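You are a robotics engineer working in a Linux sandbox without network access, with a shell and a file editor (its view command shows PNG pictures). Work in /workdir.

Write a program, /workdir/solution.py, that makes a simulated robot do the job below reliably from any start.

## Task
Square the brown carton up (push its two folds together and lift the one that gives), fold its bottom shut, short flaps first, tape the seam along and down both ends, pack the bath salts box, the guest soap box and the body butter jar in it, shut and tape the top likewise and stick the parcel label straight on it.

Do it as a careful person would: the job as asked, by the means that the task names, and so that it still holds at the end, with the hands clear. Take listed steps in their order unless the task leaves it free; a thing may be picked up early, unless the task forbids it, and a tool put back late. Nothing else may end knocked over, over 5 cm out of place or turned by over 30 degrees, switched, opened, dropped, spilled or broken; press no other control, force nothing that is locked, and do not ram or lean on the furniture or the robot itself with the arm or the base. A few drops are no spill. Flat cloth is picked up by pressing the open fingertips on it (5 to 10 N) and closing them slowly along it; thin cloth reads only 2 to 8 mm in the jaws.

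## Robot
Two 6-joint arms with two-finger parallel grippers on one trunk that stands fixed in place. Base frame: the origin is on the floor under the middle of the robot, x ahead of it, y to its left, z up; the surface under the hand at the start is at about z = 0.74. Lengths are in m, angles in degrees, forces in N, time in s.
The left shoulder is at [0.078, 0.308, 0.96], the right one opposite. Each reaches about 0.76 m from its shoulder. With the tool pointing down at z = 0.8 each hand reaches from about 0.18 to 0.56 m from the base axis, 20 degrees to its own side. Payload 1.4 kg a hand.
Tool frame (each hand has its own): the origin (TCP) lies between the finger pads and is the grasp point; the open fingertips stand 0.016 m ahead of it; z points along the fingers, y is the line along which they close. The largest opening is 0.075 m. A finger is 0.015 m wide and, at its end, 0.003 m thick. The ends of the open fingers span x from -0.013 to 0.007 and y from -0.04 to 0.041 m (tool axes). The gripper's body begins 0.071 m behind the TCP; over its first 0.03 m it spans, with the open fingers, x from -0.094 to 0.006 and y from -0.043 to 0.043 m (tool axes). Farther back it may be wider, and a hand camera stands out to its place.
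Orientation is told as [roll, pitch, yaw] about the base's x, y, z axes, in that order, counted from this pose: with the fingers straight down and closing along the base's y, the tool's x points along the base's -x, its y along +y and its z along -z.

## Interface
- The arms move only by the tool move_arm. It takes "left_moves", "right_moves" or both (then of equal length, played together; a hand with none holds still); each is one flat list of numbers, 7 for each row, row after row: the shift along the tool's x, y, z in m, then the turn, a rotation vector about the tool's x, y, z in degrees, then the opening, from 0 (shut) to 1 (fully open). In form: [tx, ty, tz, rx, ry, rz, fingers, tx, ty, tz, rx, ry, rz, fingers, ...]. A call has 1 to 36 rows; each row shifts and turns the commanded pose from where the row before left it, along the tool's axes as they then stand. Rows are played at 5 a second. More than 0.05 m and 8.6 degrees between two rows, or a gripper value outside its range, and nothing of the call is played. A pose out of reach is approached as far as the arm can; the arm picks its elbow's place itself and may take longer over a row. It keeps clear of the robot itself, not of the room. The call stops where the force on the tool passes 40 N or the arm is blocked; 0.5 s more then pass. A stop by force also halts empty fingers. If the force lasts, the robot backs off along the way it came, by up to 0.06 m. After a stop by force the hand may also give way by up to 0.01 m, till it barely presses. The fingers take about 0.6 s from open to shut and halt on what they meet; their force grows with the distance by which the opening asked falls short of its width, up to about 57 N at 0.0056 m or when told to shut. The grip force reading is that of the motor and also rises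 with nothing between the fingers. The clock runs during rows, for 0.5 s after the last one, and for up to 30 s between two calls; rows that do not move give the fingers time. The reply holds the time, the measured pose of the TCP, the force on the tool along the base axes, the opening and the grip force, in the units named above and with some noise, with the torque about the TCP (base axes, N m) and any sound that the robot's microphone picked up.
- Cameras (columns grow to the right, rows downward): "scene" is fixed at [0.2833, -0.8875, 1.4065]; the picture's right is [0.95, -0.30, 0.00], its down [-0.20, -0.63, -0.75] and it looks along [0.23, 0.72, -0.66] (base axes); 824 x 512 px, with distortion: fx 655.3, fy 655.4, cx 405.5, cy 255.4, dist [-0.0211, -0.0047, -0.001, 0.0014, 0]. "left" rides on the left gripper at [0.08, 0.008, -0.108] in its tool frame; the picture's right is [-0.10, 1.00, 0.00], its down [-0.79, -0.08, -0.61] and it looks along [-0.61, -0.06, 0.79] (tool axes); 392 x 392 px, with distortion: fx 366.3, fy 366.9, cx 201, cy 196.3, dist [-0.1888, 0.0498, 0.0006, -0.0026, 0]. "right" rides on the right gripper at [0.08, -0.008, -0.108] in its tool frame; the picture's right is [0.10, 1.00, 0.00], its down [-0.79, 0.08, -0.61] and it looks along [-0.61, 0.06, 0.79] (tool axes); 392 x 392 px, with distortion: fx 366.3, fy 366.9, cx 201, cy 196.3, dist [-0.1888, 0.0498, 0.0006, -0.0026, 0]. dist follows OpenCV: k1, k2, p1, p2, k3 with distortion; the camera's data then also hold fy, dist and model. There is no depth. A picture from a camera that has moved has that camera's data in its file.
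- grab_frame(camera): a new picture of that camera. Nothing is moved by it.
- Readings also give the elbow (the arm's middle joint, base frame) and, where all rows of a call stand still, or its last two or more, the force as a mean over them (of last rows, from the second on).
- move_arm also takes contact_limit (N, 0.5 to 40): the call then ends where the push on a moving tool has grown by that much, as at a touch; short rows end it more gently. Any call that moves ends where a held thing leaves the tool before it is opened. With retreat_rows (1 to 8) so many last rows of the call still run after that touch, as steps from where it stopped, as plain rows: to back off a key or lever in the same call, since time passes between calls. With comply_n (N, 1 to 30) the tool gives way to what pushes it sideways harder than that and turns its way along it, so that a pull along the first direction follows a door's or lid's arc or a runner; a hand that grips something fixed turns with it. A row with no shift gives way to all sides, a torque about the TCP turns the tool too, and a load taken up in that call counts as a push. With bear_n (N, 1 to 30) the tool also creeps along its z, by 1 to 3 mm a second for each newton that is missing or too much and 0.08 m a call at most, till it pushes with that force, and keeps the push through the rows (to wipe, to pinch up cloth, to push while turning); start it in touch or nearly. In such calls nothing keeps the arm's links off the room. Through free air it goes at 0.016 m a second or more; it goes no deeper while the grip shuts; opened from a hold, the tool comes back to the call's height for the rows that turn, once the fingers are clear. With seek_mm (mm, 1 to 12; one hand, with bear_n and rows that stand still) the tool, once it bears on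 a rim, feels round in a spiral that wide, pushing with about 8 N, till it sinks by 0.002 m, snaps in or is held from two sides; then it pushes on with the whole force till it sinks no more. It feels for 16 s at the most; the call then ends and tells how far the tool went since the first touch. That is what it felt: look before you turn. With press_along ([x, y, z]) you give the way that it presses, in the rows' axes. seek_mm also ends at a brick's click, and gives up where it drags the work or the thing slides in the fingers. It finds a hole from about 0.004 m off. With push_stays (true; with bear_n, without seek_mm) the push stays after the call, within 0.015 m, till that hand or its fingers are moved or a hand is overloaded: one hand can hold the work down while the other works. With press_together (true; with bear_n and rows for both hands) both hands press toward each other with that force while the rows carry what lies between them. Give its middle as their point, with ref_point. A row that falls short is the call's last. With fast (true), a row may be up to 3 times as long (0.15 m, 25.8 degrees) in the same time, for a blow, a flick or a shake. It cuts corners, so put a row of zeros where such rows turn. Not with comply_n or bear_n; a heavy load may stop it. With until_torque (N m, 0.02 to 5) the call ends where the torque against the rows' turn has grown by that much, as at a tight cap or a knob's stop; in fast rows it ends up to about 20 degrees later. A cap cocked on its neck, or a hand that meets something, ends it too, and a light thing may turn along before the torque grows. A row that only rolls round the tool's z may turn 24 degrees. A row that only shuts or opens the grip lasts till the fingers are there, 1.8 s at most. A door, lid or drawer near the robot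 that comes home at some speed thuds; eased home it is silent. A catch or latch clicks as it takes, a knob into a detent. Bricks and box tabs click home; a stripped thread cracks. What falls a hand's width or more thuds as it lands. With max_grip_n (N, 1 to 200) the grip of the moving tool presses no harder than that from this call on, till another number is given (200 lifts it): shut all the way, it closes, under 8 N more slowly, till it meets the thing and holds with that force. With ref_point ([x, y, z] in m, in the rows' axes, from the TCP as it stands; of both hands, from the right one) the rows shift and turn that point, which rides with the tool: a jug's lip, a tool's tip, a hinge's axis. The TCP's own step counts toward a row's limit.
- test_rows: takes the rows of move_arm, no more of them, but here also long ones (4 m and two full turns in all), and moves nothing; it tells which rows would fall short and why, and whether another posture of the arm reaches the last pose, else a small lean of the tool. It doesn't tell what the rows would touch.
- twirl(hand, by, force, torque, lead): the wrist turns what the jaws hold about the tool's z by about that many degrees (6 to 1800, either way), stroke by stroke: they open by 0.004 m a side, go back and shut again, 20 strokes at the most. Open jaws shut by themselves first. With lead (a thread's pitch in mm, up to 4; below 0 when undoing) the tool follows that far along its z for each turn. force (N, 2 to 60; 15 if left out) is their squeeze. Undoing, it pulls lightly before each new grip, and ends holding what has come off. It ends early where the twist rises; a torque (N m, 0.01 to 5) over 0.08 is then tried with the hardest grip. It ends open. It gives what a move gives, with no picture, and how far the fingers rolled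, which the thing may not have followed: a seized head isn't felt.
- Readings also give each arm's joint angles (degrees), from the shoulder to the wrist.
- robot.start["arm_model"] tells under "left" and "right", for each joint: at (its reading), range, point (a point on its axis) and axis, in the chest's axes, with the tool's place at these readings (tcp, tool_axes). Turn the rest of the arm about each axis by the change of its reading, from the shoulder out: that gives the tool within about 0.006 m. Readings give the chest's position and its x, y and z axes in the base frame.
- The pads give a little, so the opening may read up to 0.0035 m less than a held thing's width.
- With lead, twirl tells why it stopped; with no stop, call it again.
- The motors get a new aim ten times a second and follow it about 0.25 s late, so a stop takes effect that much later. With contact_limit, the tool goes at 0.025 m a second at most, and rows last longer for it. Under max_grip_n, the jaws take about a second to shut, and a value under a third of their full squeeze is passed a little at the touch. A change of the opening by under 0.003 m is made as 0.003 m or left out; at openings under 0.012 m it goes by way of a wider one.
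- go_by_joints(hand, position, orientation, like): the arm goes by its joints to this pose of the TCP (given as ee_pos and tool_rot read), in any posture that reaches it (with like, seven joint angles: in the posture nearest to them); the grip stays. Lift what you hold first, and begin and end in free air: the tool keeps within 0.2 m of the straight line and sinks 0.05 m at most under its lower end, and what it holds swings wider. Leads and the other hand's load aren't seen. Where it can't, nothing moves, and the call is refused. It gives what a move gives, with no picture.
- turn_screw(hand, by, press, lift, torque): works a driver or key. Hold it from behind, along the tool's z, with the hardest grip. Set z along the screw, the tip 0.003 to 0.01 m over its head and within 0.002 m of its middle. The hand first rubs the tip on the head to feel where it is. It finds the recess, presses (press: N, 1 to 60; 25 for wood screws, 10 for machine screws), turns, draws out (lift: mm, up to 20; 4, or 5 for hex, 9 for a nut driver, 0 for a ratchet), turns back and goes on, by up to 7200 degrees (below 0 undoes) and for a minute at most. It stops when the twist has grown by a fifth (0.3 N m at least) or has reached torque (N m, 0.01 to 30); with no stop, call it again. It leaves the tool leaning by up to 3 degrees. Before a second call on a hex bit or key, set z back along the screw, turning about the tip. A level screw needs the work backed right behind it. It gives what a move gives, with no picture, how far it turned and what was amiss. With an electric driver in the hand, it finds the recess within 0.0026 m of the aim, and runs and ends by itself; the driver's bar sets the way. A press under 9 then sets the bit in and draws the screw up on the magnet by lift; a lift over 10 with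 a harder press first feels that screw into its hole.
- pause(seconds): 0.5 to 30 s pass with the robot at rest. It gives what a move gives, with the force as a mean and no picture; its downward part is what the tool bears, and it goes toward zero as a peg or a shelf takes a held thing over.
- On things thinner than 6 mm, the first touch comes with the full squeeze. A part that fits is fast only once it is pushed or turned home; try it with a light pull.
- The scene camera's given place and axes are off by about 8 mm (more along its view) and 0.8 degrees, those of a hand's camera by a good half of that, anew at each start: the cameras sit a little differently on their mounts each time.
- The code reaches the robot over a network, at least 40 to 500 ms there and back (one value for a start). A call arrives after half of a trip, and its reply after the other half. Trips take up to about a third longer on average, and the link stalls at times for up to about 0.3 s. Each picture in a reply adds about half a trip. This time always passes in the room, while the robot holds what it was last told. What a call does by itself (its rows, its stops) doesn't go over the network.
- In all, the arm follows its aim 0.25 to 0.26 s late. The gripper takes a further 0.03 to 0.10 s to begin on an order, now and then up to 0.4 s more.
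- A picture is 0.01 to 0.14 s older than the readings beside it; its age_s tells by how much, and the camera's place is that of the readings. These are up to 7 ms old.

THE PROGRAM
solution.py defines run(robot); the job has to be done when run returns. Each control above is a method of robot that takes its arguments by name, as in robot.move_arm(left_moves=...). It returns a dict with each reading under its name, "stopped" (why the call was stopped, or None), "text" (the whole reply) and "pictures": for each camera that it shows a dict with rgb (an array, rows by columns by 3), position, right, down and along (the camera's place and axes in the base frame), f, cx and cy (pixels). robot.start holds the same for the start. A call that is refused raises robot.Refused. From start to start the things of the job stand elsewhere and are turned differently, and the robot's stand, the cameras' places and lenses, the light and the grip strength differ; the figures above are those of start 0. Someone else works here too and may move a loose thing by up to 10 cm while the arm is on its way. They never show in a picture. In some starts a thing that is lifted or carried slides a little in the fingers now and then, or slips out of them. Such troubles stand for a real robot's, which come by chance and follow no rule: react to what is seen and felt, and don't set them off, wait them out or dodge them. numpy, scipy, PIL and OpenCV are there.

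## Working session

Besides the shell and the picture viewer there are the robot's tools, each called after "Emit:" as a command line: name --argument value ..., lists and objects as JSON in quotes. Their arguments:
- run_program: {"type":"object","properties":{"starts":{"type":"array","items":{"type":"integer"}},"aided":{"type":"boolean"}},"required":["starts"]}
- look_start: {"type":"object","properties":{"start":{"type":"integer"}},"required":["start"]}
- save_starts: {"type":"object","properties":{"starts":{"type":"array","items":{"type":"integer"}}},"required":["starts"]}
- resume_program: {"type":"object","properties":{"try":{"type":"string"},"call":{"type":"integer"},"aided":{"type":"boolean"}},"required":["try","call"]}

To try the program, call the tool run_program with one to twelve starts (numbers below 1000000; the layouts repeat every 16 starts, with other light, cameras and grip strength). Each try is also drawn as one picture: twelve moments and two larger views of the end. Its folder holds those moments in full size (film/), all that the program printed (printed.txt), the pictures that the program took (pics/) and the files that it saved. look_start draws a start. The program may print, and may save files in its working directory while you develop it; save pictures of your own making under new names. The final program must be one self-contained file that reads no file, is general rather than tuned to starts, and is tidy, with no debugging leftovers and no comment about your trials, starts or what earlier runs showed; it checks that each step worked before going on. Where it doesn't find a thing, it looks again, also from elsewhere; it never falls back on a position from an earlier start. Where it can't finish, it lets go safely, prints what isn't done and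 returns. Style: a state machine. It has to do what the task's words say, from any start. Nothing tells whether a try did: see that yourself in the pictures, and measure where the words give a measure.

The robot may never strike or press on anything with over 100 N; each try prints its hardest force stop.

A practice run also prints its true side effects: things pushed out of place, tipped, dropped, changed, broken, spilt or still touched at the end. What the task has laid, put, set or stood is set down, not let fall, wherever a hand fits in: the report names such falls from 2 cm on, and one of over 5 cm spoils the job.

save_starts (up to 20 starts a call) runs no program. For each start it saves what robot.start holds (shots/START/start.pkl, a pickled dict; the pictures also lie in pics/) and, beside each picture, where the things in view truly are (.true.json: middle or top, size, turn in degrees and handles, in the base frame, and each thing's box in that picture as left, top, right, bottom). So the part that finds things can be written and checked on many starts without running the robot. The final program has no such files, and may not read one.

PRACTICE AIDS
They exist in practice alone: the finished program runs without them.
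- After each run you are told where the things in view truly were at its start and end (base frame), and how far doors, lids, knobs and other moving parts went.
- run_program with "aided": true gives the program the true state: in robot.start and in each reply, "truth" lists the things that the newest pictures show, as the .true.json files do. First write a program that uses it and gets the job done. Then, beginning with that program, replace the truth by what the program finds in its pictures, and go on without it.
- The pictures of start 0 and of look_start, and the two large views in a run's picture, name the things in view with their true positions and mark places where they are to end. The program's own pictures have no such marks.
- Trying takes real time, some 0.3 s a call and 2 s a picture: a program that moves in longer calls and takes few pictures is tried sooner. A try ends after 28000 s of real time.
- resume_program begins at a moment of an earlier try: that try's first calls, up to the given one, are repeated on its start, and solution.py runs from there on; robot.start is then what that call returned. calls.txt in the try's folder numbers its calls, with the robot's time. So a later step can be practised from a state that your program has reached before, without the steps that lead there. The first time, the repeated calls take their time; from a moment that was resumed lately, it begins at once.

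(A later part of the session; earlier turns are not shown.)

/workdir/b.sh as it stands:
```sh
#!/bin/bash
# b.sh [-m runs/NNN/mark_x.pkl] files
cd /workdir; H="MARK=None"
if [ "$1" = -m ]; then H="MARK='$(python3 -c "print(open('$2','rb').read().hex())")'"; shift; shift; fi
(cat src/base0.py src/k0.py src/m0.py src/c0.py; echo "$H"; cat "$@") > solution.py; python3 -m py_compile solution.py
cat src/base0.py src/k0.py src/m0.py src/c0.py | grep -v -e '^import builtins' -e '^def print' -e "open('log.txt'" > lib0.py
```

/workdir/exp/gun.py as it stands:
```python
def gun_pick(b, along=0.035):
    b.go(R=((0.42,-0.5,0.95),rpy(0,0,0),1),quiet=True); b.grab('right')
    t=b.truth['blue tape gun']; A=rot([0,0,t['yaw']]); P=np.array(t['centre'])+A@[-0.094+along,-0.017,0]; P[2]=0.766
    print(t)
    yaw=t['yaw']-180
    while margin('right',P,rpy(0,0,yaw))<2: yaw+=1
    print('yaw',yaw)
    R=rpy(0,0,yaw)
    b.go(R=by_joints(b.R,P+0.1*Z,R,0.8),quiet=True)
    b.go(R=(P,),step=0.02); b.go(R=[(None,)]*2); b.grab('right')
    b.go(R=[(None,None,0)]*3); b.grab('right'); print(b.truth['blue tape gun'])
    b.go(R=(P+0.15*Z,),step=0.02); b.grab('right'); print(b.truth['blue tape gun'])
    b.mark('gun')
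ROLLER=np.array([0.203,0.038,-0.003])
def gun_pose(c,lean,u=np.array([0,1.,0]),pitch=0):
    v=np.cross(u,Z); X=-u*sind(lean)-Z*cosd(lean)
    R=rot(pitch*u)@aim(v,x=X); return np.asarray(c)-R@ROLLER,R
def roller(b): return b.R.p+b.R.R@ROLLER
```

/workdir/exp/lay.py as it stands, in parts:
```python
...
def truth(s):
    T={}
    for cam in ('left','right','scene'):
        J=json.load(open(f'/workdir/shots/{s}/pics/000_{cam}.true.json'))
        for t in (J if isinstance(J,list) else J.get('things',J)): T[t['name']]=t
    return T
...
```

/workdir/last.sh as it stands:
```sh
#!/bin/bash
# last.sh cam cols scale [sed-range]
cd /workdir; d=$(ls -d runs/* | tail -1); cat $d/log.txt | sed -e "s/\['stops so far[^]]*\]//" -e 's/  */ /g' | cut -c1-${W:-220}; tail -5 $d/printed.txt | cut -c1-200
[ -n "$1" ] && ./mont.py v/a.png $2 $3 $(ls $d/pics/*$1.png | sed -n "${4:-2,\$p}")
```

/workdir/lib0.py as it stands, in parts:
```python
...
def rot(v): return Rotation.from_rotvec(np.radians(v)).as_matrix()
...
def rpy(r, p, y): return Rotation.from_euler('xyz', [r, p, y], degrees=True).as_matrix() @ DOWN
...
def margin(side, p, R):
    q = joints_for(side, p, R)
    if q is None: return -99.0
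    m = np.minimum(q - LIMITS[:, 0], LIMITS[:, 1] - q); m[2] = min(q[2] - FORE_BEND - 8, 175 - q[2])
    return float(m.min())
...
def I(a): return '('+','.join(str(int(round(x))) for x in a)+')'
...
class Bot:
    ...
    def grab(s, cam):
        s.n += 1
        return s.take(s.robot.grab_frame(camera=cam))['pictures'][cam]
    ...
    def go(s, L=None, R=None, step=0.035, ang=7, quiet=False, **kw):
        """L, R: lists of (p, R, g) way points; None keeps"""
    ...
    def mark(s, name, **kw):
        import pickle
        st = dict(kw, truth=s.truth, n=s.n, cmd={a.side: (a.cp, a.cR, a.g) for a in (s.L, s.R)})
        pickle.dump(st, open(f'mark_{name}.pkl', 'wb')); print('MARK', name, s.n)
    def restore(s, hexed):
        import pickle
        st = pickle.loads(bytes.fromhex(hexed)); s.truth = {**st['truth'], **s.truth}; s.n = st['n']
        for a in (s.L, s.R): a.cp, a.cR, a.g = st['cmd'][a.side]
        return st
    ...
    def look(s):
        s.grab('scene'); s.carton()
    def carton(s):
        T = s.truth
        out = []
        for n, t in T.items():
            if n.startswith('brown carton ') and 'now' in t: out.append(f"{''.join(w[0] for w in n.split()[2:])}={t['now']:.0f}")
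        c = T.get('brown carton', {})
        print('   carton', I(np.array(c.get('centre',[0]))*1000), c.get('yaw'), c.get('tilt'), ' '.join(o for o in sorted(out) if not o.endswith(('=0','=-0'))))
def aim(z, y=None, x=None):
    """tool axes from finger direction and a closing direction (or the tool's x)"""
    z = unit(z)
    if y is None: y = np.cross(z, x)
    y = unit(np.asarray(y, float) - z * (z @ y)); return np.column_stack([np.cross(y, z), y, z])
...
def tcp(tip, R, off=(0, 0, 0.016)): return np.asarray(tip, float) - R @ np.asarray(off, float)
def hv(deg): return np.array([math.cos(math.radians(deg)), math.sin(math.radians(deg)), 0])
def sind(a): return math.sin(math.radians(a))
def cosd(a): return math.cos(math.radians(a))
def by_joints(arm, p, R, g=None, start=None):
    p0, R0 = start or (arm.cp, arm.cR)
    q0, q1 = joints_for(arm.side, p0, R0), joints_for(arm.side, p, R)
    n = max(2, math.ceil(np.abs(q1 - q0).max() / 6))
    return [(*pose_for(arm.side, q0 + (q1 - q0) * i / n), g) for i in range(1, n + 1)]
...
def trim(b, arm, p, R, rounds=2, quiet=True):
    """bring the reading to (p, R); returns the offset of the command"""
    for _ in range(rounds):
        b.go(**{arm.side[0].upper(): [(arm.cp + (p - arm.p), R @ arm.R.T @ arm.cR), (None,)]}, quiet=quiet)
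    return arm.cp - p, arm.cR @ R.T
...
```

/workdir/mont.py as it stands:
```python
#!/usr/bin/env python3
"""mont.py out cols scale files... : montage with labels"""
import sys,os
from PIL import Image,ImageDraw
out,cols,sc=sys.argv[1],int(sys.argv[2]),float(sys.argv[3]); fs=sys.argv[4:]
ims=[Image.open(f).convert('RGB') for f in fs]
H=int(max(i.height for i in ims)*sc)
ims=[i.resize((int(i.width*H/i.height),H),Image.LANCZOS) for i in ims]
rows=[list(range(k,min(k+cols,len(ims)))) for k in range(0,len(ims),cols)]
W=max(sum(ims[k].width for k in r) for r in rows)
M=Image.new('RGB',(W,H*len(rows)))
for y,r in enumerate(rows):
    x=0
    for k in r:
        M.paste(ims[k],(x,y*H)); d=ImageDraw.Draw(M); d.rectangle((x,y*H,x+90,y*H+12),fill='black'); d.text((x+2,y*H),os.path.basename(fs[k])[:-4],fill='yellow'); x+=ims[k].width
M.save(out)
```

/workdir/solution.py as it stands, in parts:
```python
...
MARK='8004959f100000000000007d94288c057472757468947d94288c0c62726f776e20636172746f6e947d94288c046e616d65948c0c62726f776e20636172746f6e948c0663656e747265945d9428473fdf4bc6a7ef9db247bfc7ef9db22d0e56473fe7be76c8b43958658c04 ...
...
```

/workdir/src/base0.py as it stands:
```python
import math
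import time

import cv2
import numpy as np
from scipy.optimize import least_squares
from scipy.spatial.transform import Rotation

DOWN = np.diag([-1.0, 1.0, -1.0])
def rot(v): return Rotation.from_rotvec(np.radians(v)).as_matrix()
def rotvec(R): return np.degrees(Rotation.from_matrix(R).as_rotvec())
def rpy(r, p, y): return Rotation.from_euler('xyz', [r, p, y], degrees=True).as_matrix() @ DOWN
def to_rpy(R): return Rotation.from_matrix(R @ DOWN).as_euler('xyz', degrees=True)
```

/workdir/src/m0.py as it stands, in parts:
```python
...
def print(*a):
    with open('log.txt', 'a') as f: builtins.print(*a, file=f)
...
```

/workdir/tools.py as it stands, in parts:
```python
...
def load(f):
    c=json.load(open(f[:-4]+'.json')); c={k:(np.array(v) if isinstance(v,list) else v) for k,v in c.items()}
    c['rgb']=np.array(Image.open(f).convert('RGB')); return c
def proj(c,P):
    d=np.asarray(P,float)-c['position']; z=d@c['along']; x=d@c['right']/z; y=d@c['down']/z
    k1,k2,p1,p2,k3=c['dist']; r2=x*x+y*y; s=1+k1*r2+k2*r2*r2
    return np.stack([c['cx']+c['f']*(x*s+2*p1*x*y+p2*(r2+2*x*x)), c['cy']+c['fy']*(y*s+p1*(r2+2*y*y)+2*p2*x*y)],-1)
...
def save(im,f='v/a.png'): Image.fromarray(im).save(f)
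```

Emit:
resume_program --try "runs/028_start8" --call 12 --aided true

```text
start 8: the program ran to its end; ended at 52 s after 22 calls; force stops 0; side effects: pc gun is still touched; picture: runs/030_start8/film.png
truly, at the start (base frame, m): brown carton middle [0.489, -0.187, 0.742], turned -89.0 degrees; bath salts box middle [0.554, 0.103, 0.763], turned -86.0 degrees; brown carton inside top [0.445, -0.187, 0.828], turned -89.0 degrees; guest soap box middle [0.457, 0.139, 0.759], turned -86.0 degrees; body butter jar middle [0.463, 0.042, 0.764], turned -86.0 degrees; parcel label middle [0.664, 0.054, 0.815], turned -90.0 degrees; brown carton left bottom flap middle [0.399, -0.153, 0.749], turned to 0.0 degrees (shut 90.0, open 0.0); brown carton front bottom flap middle [0.395, -0.188, 0.742], turned to 0.0 degrees (shut 90.0, open 0.0); brown carton left wall middle [0.488, -0.151, 0.749], turned to 2.0 degrees (shut 90.0, open 0.0); brown carton back bottom flap middle [0.398, -0.358, 0.752], turned to 0.0 degrees (shut 90.0, open 0.0); brown carton right bottom flap middle [0.403, -0.393, 0.745], turned to -0.0 degrees (shut 90.0, open 0.0); brown carton back wall middle [0.492, -0.356, 0.752], turned to 178.0 degrees (shut 90.0, open 0.0); brown carton left top flap middle [0.578, -0.15, 0.749], turned to 0.0 degrees (shut 90.0, open 0.0); brown carton front top flap middle [0.583, -0.185, 0.742], turned to 0.0 degrees (shut 90.0, open 0.0); brown carton right wall middle [0.493, -0.392, 0.745], turned to 2.0 degrees (shut 90.0, open 0.0); brown carton back top flap middle [0.586, -0.355, 0.752], turned to 0.0 degrees (shut 90.0, open 0.0)
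truly, at the end (base frame, m): bath salts box middle [0.554, 0.103, 0.763], turned -86.0 degrees; brown carton inside top [0.442, -0.164, 0.828], turned -94.0 degrees; guest soap box middle [0.457, 0.139, 0.759], turned -86.0 degrees; parcel label middle [0.664, 0.054, 0.815], turned -90.0 degrees; blue tape gun middle [0.47, -0.277, 0.947], turned -68.0 degrees; brown carton left bottom flap middle [0.399, -0.126, 0.749], turned to 0.0 degrees (shut 90.0, open 0.0); brown carton front bottom flap middle [0.393, -0.161, 0.742], turned to 0.1 degrees (shut 90.0, open 0.0); brown carton left wall middle [0.489, -0.131, 0.749], turned to 2.0 degrees (shut 90.0, open 0.0); brown carton left top flap middle [0.579, -0.137, 0.749], turned to 0.0 degrees (shut 90.0, open 0.0); brown carton back bottom flap middle [0.383, -0.33, 0.752], turned to 0.0 degrees (shut 90.0, open 0.0); brown carton front top flap middle [0.58, -0.172, 0.742], turned to 0.1 degrees (shut 90.0, open 0.0); brown carton back wall middle [0.476, -0.336, 0.752], turned to 178.0 degrees (shut 90.0, open 0.0); brown carton right bottom flap middle [0.384, -0.366, 0.745], turned to 0.2 degrees (shut 90.0, open 0.0); brown carton right wall middle [0.474, -0.371, 0.745], turned to 2.0 degrees (shut 90.0, open 0.0); toiletries tray middle [0.504, 0.1, 0.745], turned -86.0 degrees; brown carton back top flap middle [0.57, -0.342, 0.752], turned to 0.0 degrees (shut 90.0, open 0.0)
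truly, parts that move: brown carton left bottom flap turns from 90 (shut) to 0 (open) degrees: 0 at the start, 0 to 0 on the way, 0 at the end; brown carton front bottom flap turns from 90 (shut) to 0 (open) degrees: 0 at the start, 0 to 0.1 on the way, 0.1 at the end; brown carton left wall turns from 90 (shut) to 0 (open) degrees: 2 at the start, 2 to 2 on the way, 2 at the end; brown carton back bottom flap turns from 90 (shut) to 0 (open) degrees: 0 at the start, 0 to 0 on the way, 0 at the end; brown carton right bottom flap turns from 90 (shut) to 0 (open) degrees: -0 at the start, -0 to 0.2 on the way, 0.2 at the end; brown carton back wall turns from 90 (shut) to 0 (open) degrees: 178 at the start, 178 to 178 on the way, 178 at the end; brown carton left top flap turns from 90 (shut) to 0 (open) degrees: 0 at the start, 0 to 0 on the way, 0 at the end; brown carton front top flap turns from 90 (shut) to 0 (open) degrees: 0 at the start, 0 to 0.1 on the way, 0.1 at the end
```

```bash
cd /workdir && ./last.sh; d=$(ls -d runs/* | tail -1); cat > crop.py <<'E'
#!/usr/bin/env python3
"""crop.py cam x,y,z half cols size [slice] : crops round a base-frame point from the last run's pictures"""
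import sys; from tools import *
cam=sys.argv[1]; P=np.array(eval(sys.argv[2])); half=float(sys.argv[3]); cols=int(sys.argv[4]); S=int(sys.argv[5])
d=os.environ.get('RUN') or sorted(glob.glob('/workdir/runs/*'))[-1]; fs=sorted(glob.glob(f'{d}/pics/*{cam}.png'),key=lambda f:int(os.path.basename(f).split('_')[0]))
fs=eval('fs['+(sys.argv[6] if len(sys.argv)>6 else '1:')+']'); ims=[]
for f in fs:
    c=load(f); x,y=proj(c,P); r=half*c['f']/((P-c['position'])@c['along'])
    im=Image.fromarray(c['rgb']).crop((int(x-r),int(y-r*.75),int(x+r),int(y+r*.75))).resize((S,int(S*.75)),Image.BICUBIC)
    if cam!='scene': im=im.rotate(180)
    D=ImageDraw.Draw(im); D.rectangle((0,0,26,11),fill='black'); D.text((2,0),os.path.basename(f).split('_')[0],fill='yellow'); ims.append(np.array(im))
while len(ims)%cols: ims.append(ims[0]*0)
save(np.vstack([np.hstack(ims[i:i+cols]) for i in range(0,len(ims),cols)]),os.environ.get('OUT','v/a.png'))
E
chmod +x crop.py; ./crop.py scene 0.476,-0.32,0.8 0.2 3 420 -6:
```

```text
#13 t28.3 R p(474,-459,998) e(-5,-1,-25) eR(3,5,-2) f(-5,3,-4) w22 
[ 0.0012 -0.0005 0.0206] [-3.013 -4.4987 0.4068] R p(479,-455,1001) e(-1,4,-23) eR(3,5,1) f(4,-4,-6) w22 [ 0.4753 -0.4161 0.7979]
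#16 t36.2 L p(382,-132,836) e(-1,4,-1) eR(1,0,0) f(-7,5,1) w75 
#17 t37.8 R p(478,-454,972) e(-3,4,-22) eR(3,5,1) f(0,0,1) w22 
 carton (489,-187,742) -89.0 0 bw=178 lw=2 rw=2
 roller (473,-415,769) [0.16 0.14 0.03] [0.763, 1.072] ['blue tape gun']
#20 t40.0 R p(480,-456,959) e(0,2,-10) eR(2,2,0) f(0,0,3) w22 
 carton (489,-187,742) -89.0 0 bw=178 lw=2 rw=2
 roller (484,-422,755) [0.17 0.19 0.03] [0.747, 1.06] ['blue tape gun']
MARK touch 22
#23 t42.5 R p(480,-417,960) e(0,1,-8) eR(2,1,1) f(3,-2,-3) w22 
 carton (489,-187,742) -89.0 0 bw=178 lw=2 rw=2
 roller (488,-384,757) [0.24 0.13 0.04] [0.748, 1.062] ['blue tape gun']
#26 t45.1 R p(480,-367,962) e(0,2,-7) eR(1,1,1) f(4,-2,-4) w22 
 carton (489,-187,742) -89.0 0 bw=178 lw=2 rw=2
 roller (489,-335,758) [0.24 0.15 0.07] [0.75, 1.065] ['blue tape gun']
#29 t48.3 R p(481,-296,964) e(0,2,-5) eR(1,1,1) f(3,-1,-6) w22 
 carton (489,-187,742) -89.0 0 bw=178 lw=2 rw=2
 roller (490,-265,760) [ 0.25 -0.11 0.05] [0.752, 1.067] ['blue tape gun']
MARK laid 31
#32 t51.4 R p(478,-256,1006) e(-2,2,-18) eR(1,3,1) f(0,0,-9) w22 
 carton (489,-187,742) -89.0 0 bw=178 lw=2 rw=2
 roller (479,-226,801) [ 0.2 -0.11 0.03] [0.79, 1.104] ['blue tape gun']
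taken
```

View /workdir/v/a.png

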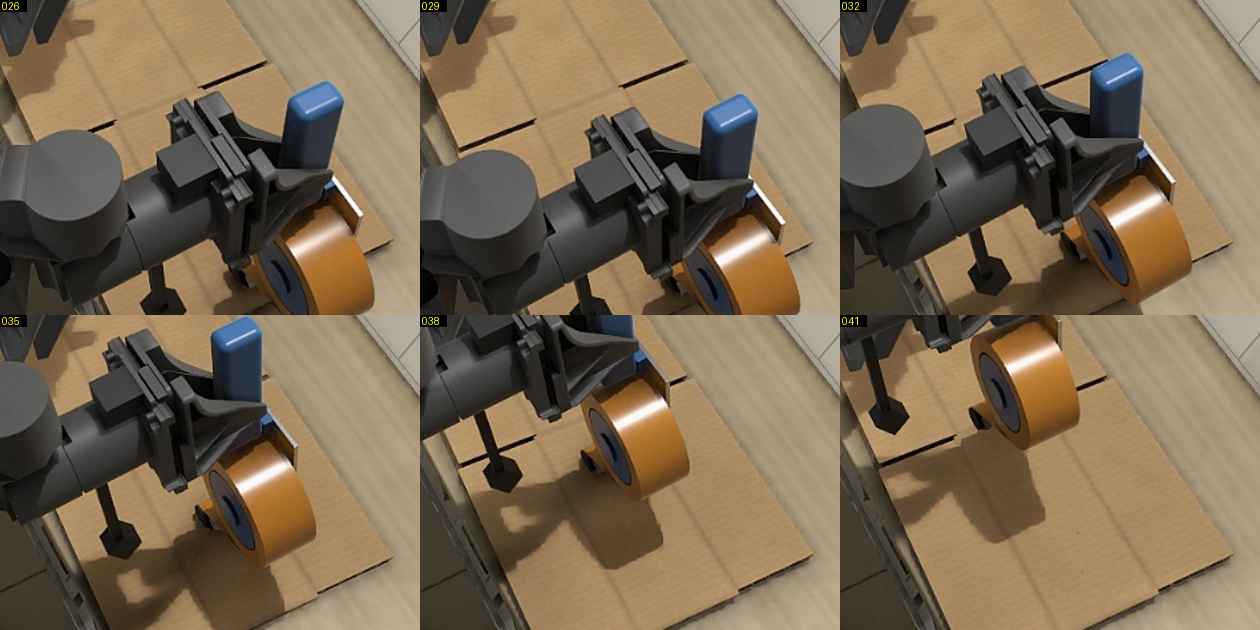

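```bash
cd /workdir && cat > exp/g4.py <<'E'
def run(robot):
    b=Bot(robot); m=b.restore(MARK); dp,dR=m['dp'],m['dR']
    def G(c,l): 
        p,R=gun_pose(c,l); return (p+dp,dR@R)
    def show():
        b.grab('left'); b.look(); print('    roller',I(roller(b)*1000),b.R.tq,b.truth['blue tape gun']['foot_top_z'],[n for n in b.truth if 'tape' in n])
    for x,l in ((0.476,0),(0.46,35),(0.44,-25)):
        b.go(R=G([x,-0.42,0.78],l),quiet=True)
        b.go(R=G([x,-0.42,0.70],l),step=0.02)
        b.go(R=G([x,-0.30,0.70],l),step=0.015); show()
        b.go(R=G([x,-0.27,0.79],l),step=0.02); show()
E
./b.sh -m runs/030_start8/mark_touch.pkl exp/gun.py exp/g4.py
```

```text
(no output)
```

Emit:
resume_program --try "runs/030_start8" --call 22 --aided true

```text
start 8: the program ran to its end; ended at 67 s after 24 calls; force stops 0; side effects: pc gun is still touched; picture: runs/031_start8/film.png
truly, at the start (base frame, m): brown carton middle [0.489, -0.187, 0.742], turned -89.0 degrees; bath salts box middle [0.554, 0.103, 0.763], turned -86.0 degrees; brown carton inside top [0.445, -0.187, 0.828], turned -89.0 degrees; guest soap box middle [0.457, 0.139, 0.759], turned -86.0 degrees; body butter jar middle [0.463, 0.042, 0.764], turned -86.0 degrees; parcel label middle [0.664, 0.054, 0.815], turned -90.0 degrees; brown carton left bottom flap middle [0.399, -0.153, 0.749], turned to 0.0 degrees (shut 90.0, open 0.0); brown carton front bottom flap middle [0.395, -0.188, 0.742], turned to 0.0 degrees (shut 90.0, open 0.0); brown carton left wall middle [0.488, -0.151, 0.749], turned to 2.0 degrees (shut 90.0, open 0.0); brown carton back bottom flap middle [0.398, -0.358, 0.752], turned to 0.0 degrees (shut 90.0, open 0.0); brown carton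 right bottom flap middle [0.403, -0.393, 0.745], turned to -0.0 degrees (shut 90.0, open 0.0); brown carton back wall middle [0.492, -0.356, 0.752], turned to 178.0 degrees (shut 90.0, open 0.0); brown carton left top flap middle [0.578, -0.15, 0.749], turned to 0.0 degrees (shut 90.0, open 0.0); brown carton front top flap middle [0.583, -0.185, 0.742], turned to 0.0 degrees (shut 90.0, open 0.0); brown carton right wall middle [0.493, -0.392, 0.745], turned to 2.0 degrees (shut 90.0, open 0.0); brown carton back top flap middle [0.586, -0.355, 0.752], turned to 0.0 degrees (shut 90.0, open 0.0)
truly, at the end (base frame, m): bath salts box middle [0.554, 0.103, 0.763], turned -86.0 degrees; brown carton inside top [0.442, -0.164, 0.828], turned -94.0 degrees; guest soap box middle [0.457, 0.139, 0.759], turned -86.0 degrees; parcel label middle [0.664, 0.054, 0.815], turned -90.0 degrees; blue tape gun middle [0.441, -0.385, 0.915], turned 77.0 degrees; brown carton left bottom flap middle [0.399, -0.126, 0.749], turned to 0.0 degrees (shut 90.0, open 0.0); brown carton front bottom flap middle [0.393, -0.161, 0.742], turned to 0.1 degrees (shut 90.0, open 0.0); brown carton left wall middle [0.489, -0.131, 0.749], turned to 2.0 degrees (shut 90.0, open 0.0); brown carton left top flap middle [0.579, -0.137, 0.749], turned to 0.0 degrees (shut 90.0, open 0.0); brown carton back bottom flap middle [0.383, -0.33, 0.752], turned to 0.0 degrees (shut 90.0, open 0.0); brown carton front top flap middle [0.58, -0.172, 0.742], turned to 0.1 degrees (shut 90.0, open 0.0); brown carton back wall middle [0.476, -0.336, 0.752], turned to 178.0 degrees (shut 90.0, open 0.0); brown carton right wall middle [0.474, -0.371, 0.745], turned to 2.0 degrees (shut 90.0, open 0.0); brown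 carton right bottom flap middle [0.384, -0.366, 0.745], turned to 0.2 degrees (shut 90.0, open 0.0); brown carton right top flap middle [0.564, -0.377, 0.745], turned to 0.1 degrees (shut 90.0, open 0.0); brown carton back top flap middle [0.57, -0.342, 0.752], turned to 0.0 degrees (shut 90.0, open 0.0)
truly, parts that move: brown carton left bottom flap turns from 90 (shut) to 0 (open) degrees: 0 at the start, 0 to 0 on the way, 0 at the end; brown carton front bottom flap turns from 90 (shut) to 0 (open) degrees: 0 at the start, 0 to 0.1 on the way, 0.1 at the end; brown carton left wall turns from 90 (shut) to 0 (open) degrees: 2 at the start, 2 to 2 on the way, 2 at the end; brown carton back bottom flap turns from 90 (shut) to 0 (open) degrees: 0 at the start, 0 to 0 on the way, 0 at the end; brown carton right bottom flap turns from 90 (shut) to 0 (open) degrees: -0 at the start, -0 to 0.2 on the way, 0.2 at the end; brown carton back wall turns from 90 (shut) to 0 (open) degrees: 178 at the start, 178 to 178 on the way, 178 at the end; brown carton left top flap turns from 90 (shut) to 0 (open) degrees: 0 at the start, 0 to 0 on the way, 0 at the end; brown carton front top flap turns from 90 (shut) to 0 (open) degrees: 0 at the start, 0 to 0.1 on the way, 0.1 at the end
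```

```bash
cd /workdir && ./last.sh; ./crop.py scene 0.476,-0.32,0.8 0.2 3 360 -6:
```

```text
 !! margin right -5
#24 t43.8 R p(484,-462,951) e(4,-3,27) eR(2,-1,-1) f(2,-2,29) w22 ['right hand out of reach, approached as far as the arm can: row 5 (row 5: joint 4 at its end (1 is at the shoulder); short by 0.014 m and 0.0 degrees)']
 !! margin right -10
#25 t45.0 R p(484,-448,949) e(4,-110,26) eR(-1,-1,-2) f(5,-6,30) w22 ['right hand out of reach, approached as far as the arm can: row 2 (row 2: joint 4 at its end (1 is at the shoulder); short by 0.008 m and 1.0 degrees)
 carton (489,-187,742) -89.0 0 bw=178 lw=2 rw=2
 roller (501,-426,745) [1.51 2.23 0.01] [0.745, 1.067] ['blue tape gun']
#28 t48.2 R p(470,-296,983) e(-10,12,-30) eR(1,5,3) f(-2,-1,-9) w22 
 carton (489,-187,742) -89.0 0 bw=178 lw=2 rw=2
 roller (462,-264,780) [ 0.06 -0.14 0.07] [0.769, 1.081] ['blue tape gun']
 !! margin right -22
#32 t52.4 R p(456,-326,937) e(-8,10,29) eR(2,6,2) f(-1,0,3) w22 ['right hand out of reach, approached as far as the arm can: row 2 (row 2: joint 4 at its end (1 is at the shoulder); short by 0.008 m and 0.0 degrees)']
 !! margin right -17
#33 t53.4 R p(456,-318,938) e(-8,-103,29) eR(2,6,2) f(-2,-1,2) w22 ['right hand out of reach, approached as far as the arm can: row 1 (row 1: joint 4 at its end (1 is at the shoulder); short by 0.008 m and 1.0 degrees)']
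 carton (489,-187,742) -89.0 0 bw=178 lw=2 rw=2
 roller (454,-407,751) [0.12 0.13 0.11] [0.744, 1.065] ['blue tape gun']
#36 t56.6 R p(463,-182,998) e(-1,3,-1) eR(0,-1,1) f(-4,-2,-2) w22 
 carton (489,-187,742) -89.0 0 bw=178 lw=2 rw=2
 roller (480,-276,815) [ 0.4 -0.01 0.02] [0.804, 1.127] ['blue tape gun']
 !! margin right -9
#40 t61.8 R p(445,-541,945) e(1,0,56) eR(1,0,0) f(-3,3,-1) w22 ['right hand out of reach, approached as far as the arm can: row 3 (row 3: joint 4 at its end (1 is at the shoulder); short by 0.019 m and 1.0 degrees)']
 !! margin right -23
#41 t63.0 R p(446,-526,938) e(2,-106,49) eR(1,1,0) f(2,-4,-9) w22 ['right hand out of reach, approached as far as the arm can: row 2 (row 2: joint 4 at its end (1 is at the shoulder); short by 0.016 m and 1.0 degrees)']
 carton (489,-187,742) -89.0 0 bw=178 lw=2 rw=2
 roller (453,-411,766) [0.06 0.1 0.07] [0.712, 1.047] ['blue tape gun']
#44 t66.2 R p(442,-388,974) e(-2,2,-5) eR(-1,0,1) f(4,-2,-8) w22 
 carton (489,-187,742) -89.0 0 bw=178 lw=2 rw=2
 roller (449,-280,798) [-0.07 -0.05 0.05] [0.747, 1.082] ['blue tape gun']
```

View /workdir/v/a.png

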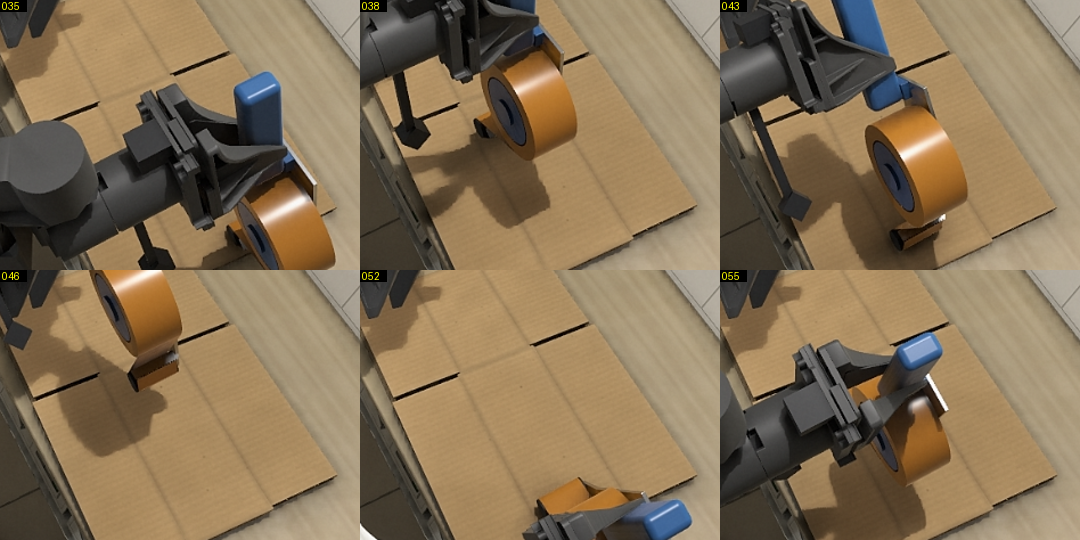

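```bash
cd /workdir && cat > exp/g4.py <<'E'
def run(robot):
    b=Bot(robot); m=b.restore(MARK); dp,dR=m['dp'],m['dR']
    def G(c,l): 
        p,R=gun_pose(c,l); return (p+dp,dR@R)
    def show():
        b.look(); print('    roller',I(roller(b)*1000),b.R.tq,b.truth['blue tape gun']['foot_top_z'],[n for n in b.truth if 'tape' in n])
    b.go(L=by_joints(b.L,np.array([0.3,0.3,0.95]),rpy(0,0,0)),quiet=True)
    for x,y,l,z in ((0.57,-0.42,0,0.725),(0.57,-0.42,-28,0.725),(0.52,-0.2,0,0.725)):
        b.go(R=[(b.R.cp+0.03*Z,),G([x,y,0.79],l)],quiet=True)
        b.go(R=G([x,y,z],l),step=0.02)
        b.go(R=G([x,y+0.1,z],l),step=0.015); show()
        b.go(R=G([x,y+0.13,0.79],l),step=0.02); show()
E
./b.sh -m runs/030_start8/mark_touch.pkl exp/gun.py exp/g4.py
```

```text
(no output)
```

Emit:
resume_program --try "runs/030_start8" --call 22 --aided true

```text
start 8: the program ran to its end; ended at 70 s after 19 calls; force stops 0; side effects: pc gun is still touched; picture: runs/032_start8/film.png
truly, at the start (base frame, m): brown carton middle [0.489, -0.187, 0.742], turned -89.0 degrees; bath salts box middle [0.554, 0.103, 0.763], turned -86.0 degrees; brown carton inside top [0.445, -0.187, 0.828], turned -89.0 degrees; guest soap box middle [0.457, 0.139, 0.759], turned -86.0 degrees; body butter jar middle [0.463, 0.042, 0.764], turned -86.0 degrees; parcel label middle [0.664, 0.054, 0.815], turned -90.0 degrees; brown carton left bottom flap middle [0.399, -0.153, 0.749], turned to 0.0 degrees (shut 90.0, open 0.0); brown carton front bottom flap middle [0.395, -0.188, 0.742], turned to 0.0 degrees (shut 90.0, open 0.0); brown carton left wall middle [0.488, -0.151, 0.749], turned to 2.0 degrees (shut 90.0, open 0.0); brown carton back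 bottom flap middle [0.398, -0.358, 0.752], turned to 0.0 degrees (shut 90.0, open 0.0); brown carton right bottom flap middle [0.403, -0.393, 0.745], turned to -0.0 degrees (shut 90.0, open 0.0); brown carton back wall middle [0.492, -0.356, 0.752], turned to 178.0 degrees (shut 90.0, open 0.0); brown carton left top flap middle [0.578, -0.15, 0.749], turned to 0.0 degrees (shut 90.0, open 0.0); brown carton front top flap middle [0.583, -0.185, 0.742], turned to 0.0 degrees (shut 90.0, open 0.0); brown carton right wall middle [0.493, -0.392, 0.745], turned to 2.0 degrees (shut 90.0, open 0.0); brown carton back top flap middle [0.586, -0.355, 0.752], turned to 0.0 degrees (shut 90.0, open 0.0)
truly, at the end (base frame, m): bath salts box middle [0.554, 0.103, 0.763], turned -86.0 degrees; brown carton inside top [0.442, -0.164, 0.828], turned -94.0 degrees; guest soap box middle [0.457, 0.139, 0.759], turned -86.0 degrees; body butter jar middle [0.463, 0.042, 0.764], turned -86.0 degrees; parcel label middle [0.664, 0.054, 0.815], turned -90.0 degrees; blue tape gun middle [0.513, -0.13, 0.935], turned -62.0 degrees; brown carton left wall middle [0.489, -0.131, 0.749], turned to 2.0 degrees (shut 90.0, open 0.0); brown carton left top flap middle [0.579, -0.137, 0.749], turned to 0.0 degrees (shut 90.0, open 0.0); brown carton front top flap middle [0.58, -0.172, 0.742], turned to 0.0 degrees (shut 90.0, open 0.0); brown carton left bottom flap middle [0.399, -0.126, 0.749], turned to 0.0 degrees (shut 90.0, open 0.0); brown carton front bottom flap middle [0.393, -0.161, 0.742], turned to 0.1 degrees (shut 90.0, open 0.0); label feeder middle [0.69, 0.054, 0.777], turned -90.0 degrees; toiletries tray middle [0.504, 0.1, 0.745], turned -86.0 degrees; brown carton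 back wall middle [0.476, -0.336, 0.752], turned to 178.0 degrees (shut 90.0, open 0.0); brown carton back top flap middle [0.57, -0.342, 0.751], turned to 0.3 degrees (shut 90.0, open 0.0); brown carton back bottom flap middle [0.383, -0.33, 0.752], turned to 0.0 degrees (shut 90.0, open 0.0)
truly, parts that move: brown carton left bottom flap turns from 90 (shut) to 0 (open) degrees: 0 at the start, 0 to 0 on the way, 0 at the end; brown carton front bottom flap turns from 90 (shut) to 0 (open) degrees: 0 at the start, 0 to 0.1 on the way, 0.1 at the end; brown carton left wall turns from 90 (shut) to 0 (open) degrees: 2 at the start, 2 to 2 on the way, 2 at the end; brown carton back bottom flap turns from 90 (shut) to 0 (open) degrees: 0 at the start, 0 to 0 on the way, 0 at the end; brown carton right bottom flap turns from 90 (shut) to 0 (open) degrees: -0 at the start, -0 to 0.2 on the way, 0.2 at the end; brown carton back wall turns from 90 (shut) to 0 (open) degrees: 178 at the start, 178 to 178 on the way, 178 at the end; brown carton left top flap turns from 90 (shut) to 0 (open) degrees: 0 at the start, 0 to 0 on the way, 0 at the end; brown carton front top flap turns from 90 (shut) to 0 (open) degrees: 0 at the start, 0 to 0.1 on the way, 0 at the end
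```

```bash
cd /workdir && ./last.sh; ./crop.py scene 0.53,-0.28,0.8 0.24 3 380 -6:
```

```text
#25 t48.5 R p(576,-458,960) e(1,0,11) eR(0,-2,0) f(0,0,6) w22 
#26 t50.6 R p(576,-359,963) e(2,-1,14) eR(0,-4,0) f(3,-2,0) w22 
 carton (489,-187,742) -89.0 0 bw=178 lw=2 rw=2
 roller (601,-332,760) [ 0.15 -0.05 0.06] [0.748, 1.067] ['blue tape gun']
#28 t52.6 R p(572,-326,995) e(-2,3,-19) eR(1,3,1) f(-1,-1,-8) w22 
 carton (489,-187,742) -89.0 0 bw=178 lw=2 rw=2
 roller (573,-294,791) [ 0.1 -0.1 0.07] [0.775, 1.087] ['blue tape gun']
#31 t57.2 R p(573,-548,916) e(-1,1,9) eR(5,-1,0) f(-4,3,9) w22 
#32 t59.4 R p(574,-450,919) e(0,-1,12) eR(5,-2,0) f(2,-2,2) w22 
 carton (489,-187,742) -89.0 0 bw=178 lw=2 rw=2
 roller (591,-315,763) [1.07 0.17 0.13] [0.695, 1.028] ['blue tape gun']
#34 t61.4 R p(572,-417,957) e(-2,2,-15) eR(1,2,1) f(6,-3,-8) w22 
 carton (489,-187,742) -89.0 0 bw=178 lw=2 rw=2
 roller (572,-295,790) [-0.11 -0.09 0.04] [0.726, 1.058] ['blue tape gun']
#37 t65.7 R p(525,-236,963) e(1,2,14) eR(2,-3,0) f(0,0,5) w22 
#38 t67.8 R p(524,-134,960) e(0,4,12) eR(3,-3,1) f(-4,-2,4) w22 
 carton (489,-187,742) -89.0 0 bw=178 lw=2 rw=2
 roller (546,-96,758) [0.37 0.06 0.07] [0.746, 1.059] ['blue tape gun']
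#40 t69.8 R p(521,-107,998) e(-3,1,-15) eR(0,2,0) f(-1,0,-9) w22 
 carton (489,-187,742) -89.0 0 bw=178 lw=2 rw=2
 roller (526,-81,794) [ 0.22 -0.03 0.02] [0.777, 1.093] ['blue tape gun']
```

View /workdir/v/a.png

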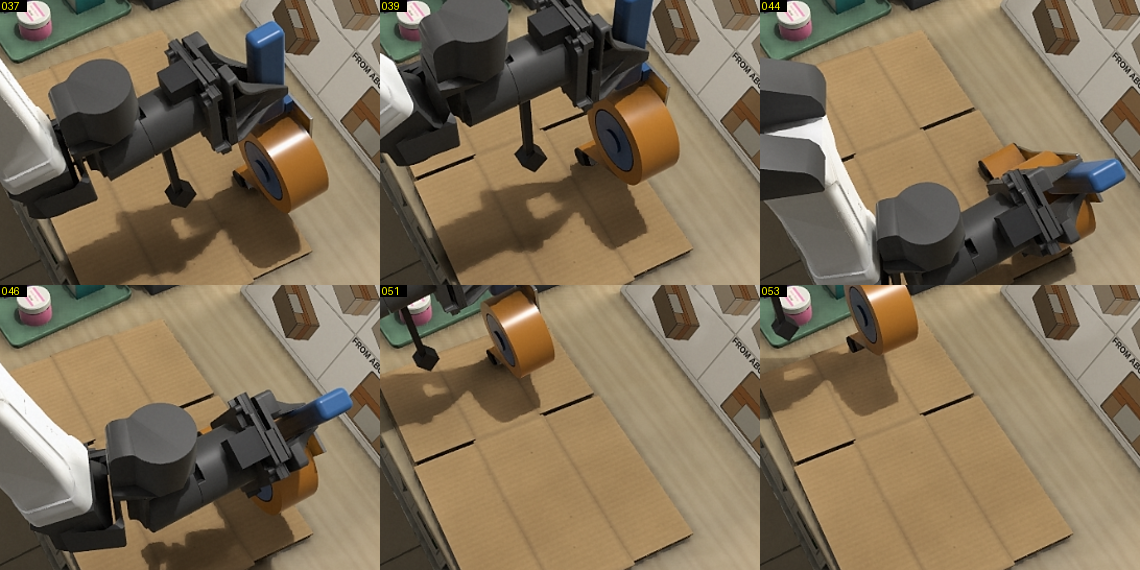

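```bash
cd /workdir
python3 - <<'E'
from lib0 import *
for y in (-0.3,-0.42):
  print('y',y)
  for z in (0.79,0.83,0.87,0.93,0.99,1.02):
    row=[]
    for x in (0.26,0.30,0.34,0.38,0.42,0.46,0.5,0.55):
        ok=[p for p in range(-30,170,2) if margin('right',np.array([x,y,z]),rpy(0,p-90,0))>2]
        row.append(f'{x}:{min(ok)}..{max(ok)}' if ok else '-')
    print(z,*row)
E
```

```text
y -0.3
0.79 0.26:56..148 0.3:48..138 0.34:38..130 0.38:26..122 0.42:24..116 0.46:20..108 0.5:16..100 0.55:10..88
0.83 0.26:50..142 0.3:42..134 0.34:34..126 0.38:24..120 0.42:18..112 0.46:16..104 0.5:12..98 0.55:8..86
0.87 0.26:38..134 0.3:36..128 0.34:30..120 0.38:20..114 0.42:12..108 0.46:10..100 0.5:8..94 0.55:4..84
0.93 0.26:24..120 0.3:20..114 0.34:18..110 0.38:12..104 0.42:2..98 0.46:2..94 0.5:0..88 0.55:-4..78
0.99 0.26:16..100 0.3:6..98 0.34:6..96 0.38:0..92 0.42:-8..88 0.46:-8..84 0.5:-8..80 0.55:-10..70
1.02 0.26:12..90 0.3:-2..90 0.34:-2..90 0.38:-6..86 0.42:-12..84 0.46:-12..80 0.5:-12..74 0.55:-14..66
y -0.42
0.79 0.26:40..144 0.3:32..136 0.34:24..128 0.38:22..120 0.42:20..114 0.46:16..106 0.5:12..96 0.55:8..84
0.83 0.26:34..140 0.3:30..132 0.34:20..124 0.38:16..116 0.42:14..110 0.46:12..102 0.5:10..94 0.55:6..82
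0.87 0.26:26..132 0.3:24..126 0.34:18..118 0.38:12..112 0.42:10..106 0.46:8..98 0.5:6..92 0.55:2..80
0.93 0.26:12..118 0.3:14..112 0.34:10..108 0.38:2..102 0.42:2..96 0.46:0..92 0.5:-2..84 0.55:-4..74
0.99 0.26:2..100 0.3:2..98 0.34:-2..94 0.38:-6..92 0.42:-6..86 0.46:-8..82 0.5:-10..76 0.55:-12..68
1.02 0.26:0..92 0.3:-4..90 0.34:-8..88 0.38:-10..84 0.42:-12..82 0.46:-12..78 0.5:-12..72 0.55:-14..64
```

```bash
cd /workdir && cat > exp/flip.py <<'E'
def tube(b):
    """front wall centre, u, v, n of the carton from the truth"""
    T=b.truth; c=T['brown carton']
    return c
def turn_pinch(b,grip=10):
    T=b.truth; c=T['brown carton']; u=hv(c['yaw']); v=np.cross(Z,u); a=T['brown carton right wall']['now']
    O=np.array(c['centre']); O[2]=0.74
    w=u*cosd(a)+Z*sind(a); nrm=np.cross(v,w)
    if nrm@u<0: nrm=-nrm
    tip=O+0.118*u+0.07*w-(0.1355-0.03)*v
    d=v*cosd(28)-w*sind(28); R=aim(d,y=-nrm); P=tcp(tip,R)
    b.go(R=[(b.R.cp+0.03*Z-0.05*v,None,0.6)],quiet=True)
    b.go(R=by_joints(b.R,P-0.05*d+0.13*Z-0.03*v,rot(25*np.cross(Z,v))@R)+[(P-0.05*d,R)]); b.grab('right')
    dp,dR=trim(b,b.R,P-0.05*d,R,1)
    b.go(R=(P+dp,),step=0.015); b.grab('right')
    b.go(R=[(None,None,0)]*2,max_grip_n=grip); print(b.R.gf); b.look()
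    E=O+0.1395*v
    b.mark('pinched',P=P,R=R,E=E,u=u,v=v,dp=dp,dR=dR)
    return P,R,E,u,v,dp,dR
def roll_up(b,P,R,E,u,v,dp,dR,plan):
    for t,pitch,back in plan:
        Q=rot(-t*u)
        b.go(R=(E-back*v+Q@(P-E)+dp,dR@rot(-pitch*u)@R),step=0.02); b.look(); print('    ',b.R.tq,b.R.gf)
E
cat > exp/t5.py <<'E'
def run(robot):
    b=Bot(robot); b.restore(MARK); b.look()
    A=turn_pinch(b)
    roll_up(b,*A,[(14,0,0.02),(28,0,0.05),(45,17,0.1),(60,32,0.17),(75,47,0.25),(90,62,0.32)])
    b.mark('stood')
    b.go(R=[(None,None,0.5)]*2); b.go(R=(b.R.cp+0.05*Z-0.03*A[4],rot(15*A[3])@b.R.cR)); b.look()
    b.mark('free')
E
./b.sh -m runs/021_start5/mark_square.pkl exp/flip.py exp/t5.py
```

```text
(no output)
```

Emit:
resume_program --try "runs/021_start5" --call 20 --aided true

```text
start 5: the program ran to its end; ended at 55 s after 24 calls; force stops 1, the hardest at 164 N; side effects: none; picture: runs/033_start5/film.png
truly, at the start (base frame, m): brown carton middle [0.511, -0.173, 0.742], turned -94.0 degrees; bath salts box middle [0.54, 0.1, 0.763], turned -90.0 degrees; brown carton inside top [0.466, -0.17, 0.828], turned -94.0 degrees; guest soap box middle [0.445, 0.142, 0.759], turned -90.0 degrees; body butter jar middle [0.445, 0.045, 0.764], turned -90.0 degrees; parcel label middle [0.684, 0.07, 0.815], turned -90.0 degrees; brown carton left bottom flap middle [0.424, -0.132, 0.749], turned to 0.0 degrees (shut 90.0, open 0.0); brown carton front bottom flap middle [0.417, -0.166, 0.742], turned to 0.0 degrees (shut 90.0, open 0.0); brown carton back bottom flap middle [0.406, -0.336, 0.752], turned to 0.0 degrees (shut 90.0, open 0.0); brown carton left wall middle [0.513, -0.138, 0.749], turned to 2.0 degrees (shut 90.0, open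 0.0); brown carton right bottom flap middle [0.408, -0.371, 0.745], turned to -0.0 degrees (shut 90.0, open 0.0); brown carton back wall middle [0.5, -0.342, 0.752], turned to 178.0 degrees (shut 90.0, open 0.0); brown carton right wall middle [0.497, -0.377, 0.745], turned to 2.0 degrees (shut 90.0, open 0.0); brown carton left top flap middle [0.603, -0.144, 0.749], turned to 0.0 degrees (shut 90.0, open 0.0); brown carton front top flap middle [0.605, -0.179, 0.742], turned to 0.0 degrees (shut 90.0, open 0.0); toiletries tray middle [0.49, 0.1, 0.745], turned -90.0 degrees
truly, at the end (base frame, m): brown carton middle [0.527, -0.152, 0.742], turned -97.0 degrees; bath salts box middle [0.54, 0.1, 0.763], turned -90.0 degrees; body butter jar middle [0.446, 0.051, 0.764], turned -90.0 degrees; parcel label middle [0.684, 0.07, 0.815], turned -90.0 degrees; brown carton back bottom flap middle [0.429, -0.18, 0.911], turned to -1.1 degrees (shut 90.0, open 0.0); toiletries tray middle [0.49, 0.1, 0.745], turned -90.0 degrees; brown carton left bottom flap middle [0.45, -0.041, 0.826], turned to 1.3 degrees (shut 90.0, open 0.0); brown carton back wall middle [0.522, -0.192, 0.911], turned to 103.8 degrees (shut 90.0, open 0.0); brown carton right bottom flap middle [0.42, -0.281, 0.826], turned to 0.1 degrees (shut 90.0, open 0.0); brown carton left wall middle [0.539, -0.051, 0.827], turned to 76.2 degrees (shut 90.0, open 0.0); brown carton right wall middle [0.509, -0.293, 0.826], turned to 76.2 degrees (shut 90.0, open 0.0); brown carton left top flap middle [0.629, -0.063, 0.826], turned to 1.3 degrees (shut 90.0, open 0.0); label feeder middle [0.71, 0.07, 0.777], turned -90.0 degrees; brown carton back top flap middle [0.615, -0.204, 0.911], turned to -1.1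 degrees (shut 90.0, open 0.0); brown carton front bottom flap middle [0.434, -0.14, 0.743], turned to 1.0 degrees (shut 90.0, open 0.0); brown carton right top flap middle [0.598, -0.304, 0.826], turned to -0.0 degrees (shut 90.0, open 0.0)
truly, parts that move: brown carton left bottom flap turns from 90 (shut) to 0 (open) degrees: 0 at the start, 0 to 1.3 on the way, 1.3 at the end; brown carton front bottom flap turns from 90 (shut) to 0 (open) degrees: 0 at the start, 0 to 1.2 on the way, 1 at the end; brown carton back bottom flap turns from 90 (shut) to 0 (open) degrees: 0 at the start, -1.1 to 0.2 on the way, -1.1 at the end; brown carton left wall turns from 90 (shut) to 0 (open) degrees: 2 at the start, 2 to 77.2 on the way, 76.2 at the end; brown carton right bottom flap turns from 90 (shut) to 0 (open) degrees: -0 at the start, -0 to 0.1 on the way, 0.1 at the end; brown carton back wall turns from 90 (shut) to 0 (open) degrees: 178 at the start, 102.8 to 178 on the way, 103.8 at the end; brown carton right wall turns from 90 (shut) to 0 (open) degrees: 2 at the start, 2 to 77.2 on the way, 76.2 at the end; brown carton left top flap turns from 90 (shut) to 0 (open) degrees: 0 at the start, 0 to 1.3 on the way, 1.3 at the end
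```

```bash
cd /workdir && ./last.sh; ./crop.py scene 0.48,-0.2,0.88 0.3 4 340 -8:
```

```text
 carton (518,-149,742) -100.0 0 btf=-1 bw=103 fbf=1 lbf=1 ltf=1 lw=77 rw=77
 !! margin right -4
#23 t39.7 R p(301,-250,844) e(-31,9,6) eR(0,16,4) f(-1,-2,13) w45 stopped in row 24 (right hand): the force on the tool passed its limit at 164 N (the readings are from after the stop) (hand on the robot's body); the com
 !! margin right -4
#26 t41.3 R p(300,-251,842) e(-45,2,21) eR(0,1,0) f(-3,-1,20) w45 ["right hand out of reach, approached as far as the arm can: row 1 (row 1: the arm would meet the robot's body; short by 0.011 m and 0.0 degrees)"]
#28 t44.8 R p(301,-252,842) e(0,0,0) eR(0,0,0) f(0,1,15) w0 
44.7
 carton (518,-149,742) -100.0 0 btf=-1 bw=103 fbf=1 lbf=1 ltf=1 lw=77 rw=77
MARK pinched 29
#30 t46.3 R p(354,-257,882) e(3,-2,1) eR(0,-1,-2) f(-3,0,-2) w0 
 carton (519,-148,742) -99.0 0 btf=-1 bw=103 fbf=1 lbf=1 ltf=1 lw=77 rw=77
 [ 0.01 -0.13 -0.06] 44.6
#32 t47.7 R p(364,-259,936) e(3,-3,3) eR(1,-2,-2) f(0,0,-5) w0 
 carton (527,-152,742) -97.0 0 bbf=-1 btf=-1 bw=104 fbf=1 lbf=1 ltf=1 lw=76 rw=76
 [ 0.02 -0.09 -0.06] 45.0
#34 t48.9 R p(383,-263,987) e(9,-4,5) eR(0,-4,-2) f(-2,1,-3) w0 
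 carton (527,-152,742) -97.0 0 bbf=-1 btf=-1 bw=104 fbf=1 lbf=1 ltf=1 lw=76 rw=76
 [-0.03 -0.04 -0.07] 44.6
#36 t50.2 R p(378,-262,1010) e(8,-4,3) eR(0,-3,-2) f(-4,0,-3) w0 
 carton (527,-152,742) -97.0 0 bbf=-1 btf=-1 bw=104 fbf=1 lbf=1 ltf=1 lw=76 rw=76
 [-0.04 -0.11 -0.04] 44.9
#38 t51.5 R p(365,-259,1015) e(5,-3,0) eR(0,-2,-1) f(-5,0,-3) w0 
 carton (527,-152,742) -97.0 0 bbf=-1 btf=-1 bw=104 fbf=1 lbf=1 ltf=1 lw=76 rw=76
 [-0.03 -0.1 -0.02] 44.0
 !! margin right -12
#40 t52.5 R p(361,-259,1012) e(2,-3,8) eR(-2,-13,-1) f(-2,1,0) w0 ['right hand out of reach, approached as far as the arm can: row 2 (row 2: joint 4 at its end (1 is at the shoulder); short by 0.002 m and 5.0 degrees)']
 carton (527,-152,742) -97.0 0 bbf=-1 btf=-1 bw=104 fbf=1 lbf=1 ltf=1 lw=76 rw=76
 [-0.03 -0.06 -0.04] 45.0
MARK stood 41
 !! margin right 1
#42 t53.8 R p(360,-259,1011) e(-1,0,-1) eR(0,0,0) f(-5,0,-3) w38 
#43 t55.0 R p(328,-253,1061) e(-4,1,-1) eR(1,2,1) f(2,0,4) w38 
 carton (527,-152,742) -97.0 0 bbf=-1 btf=-1 bw=104 fbf=1 lbf=1 ltf=1 lw=76 rw=76
MARK free 44
```

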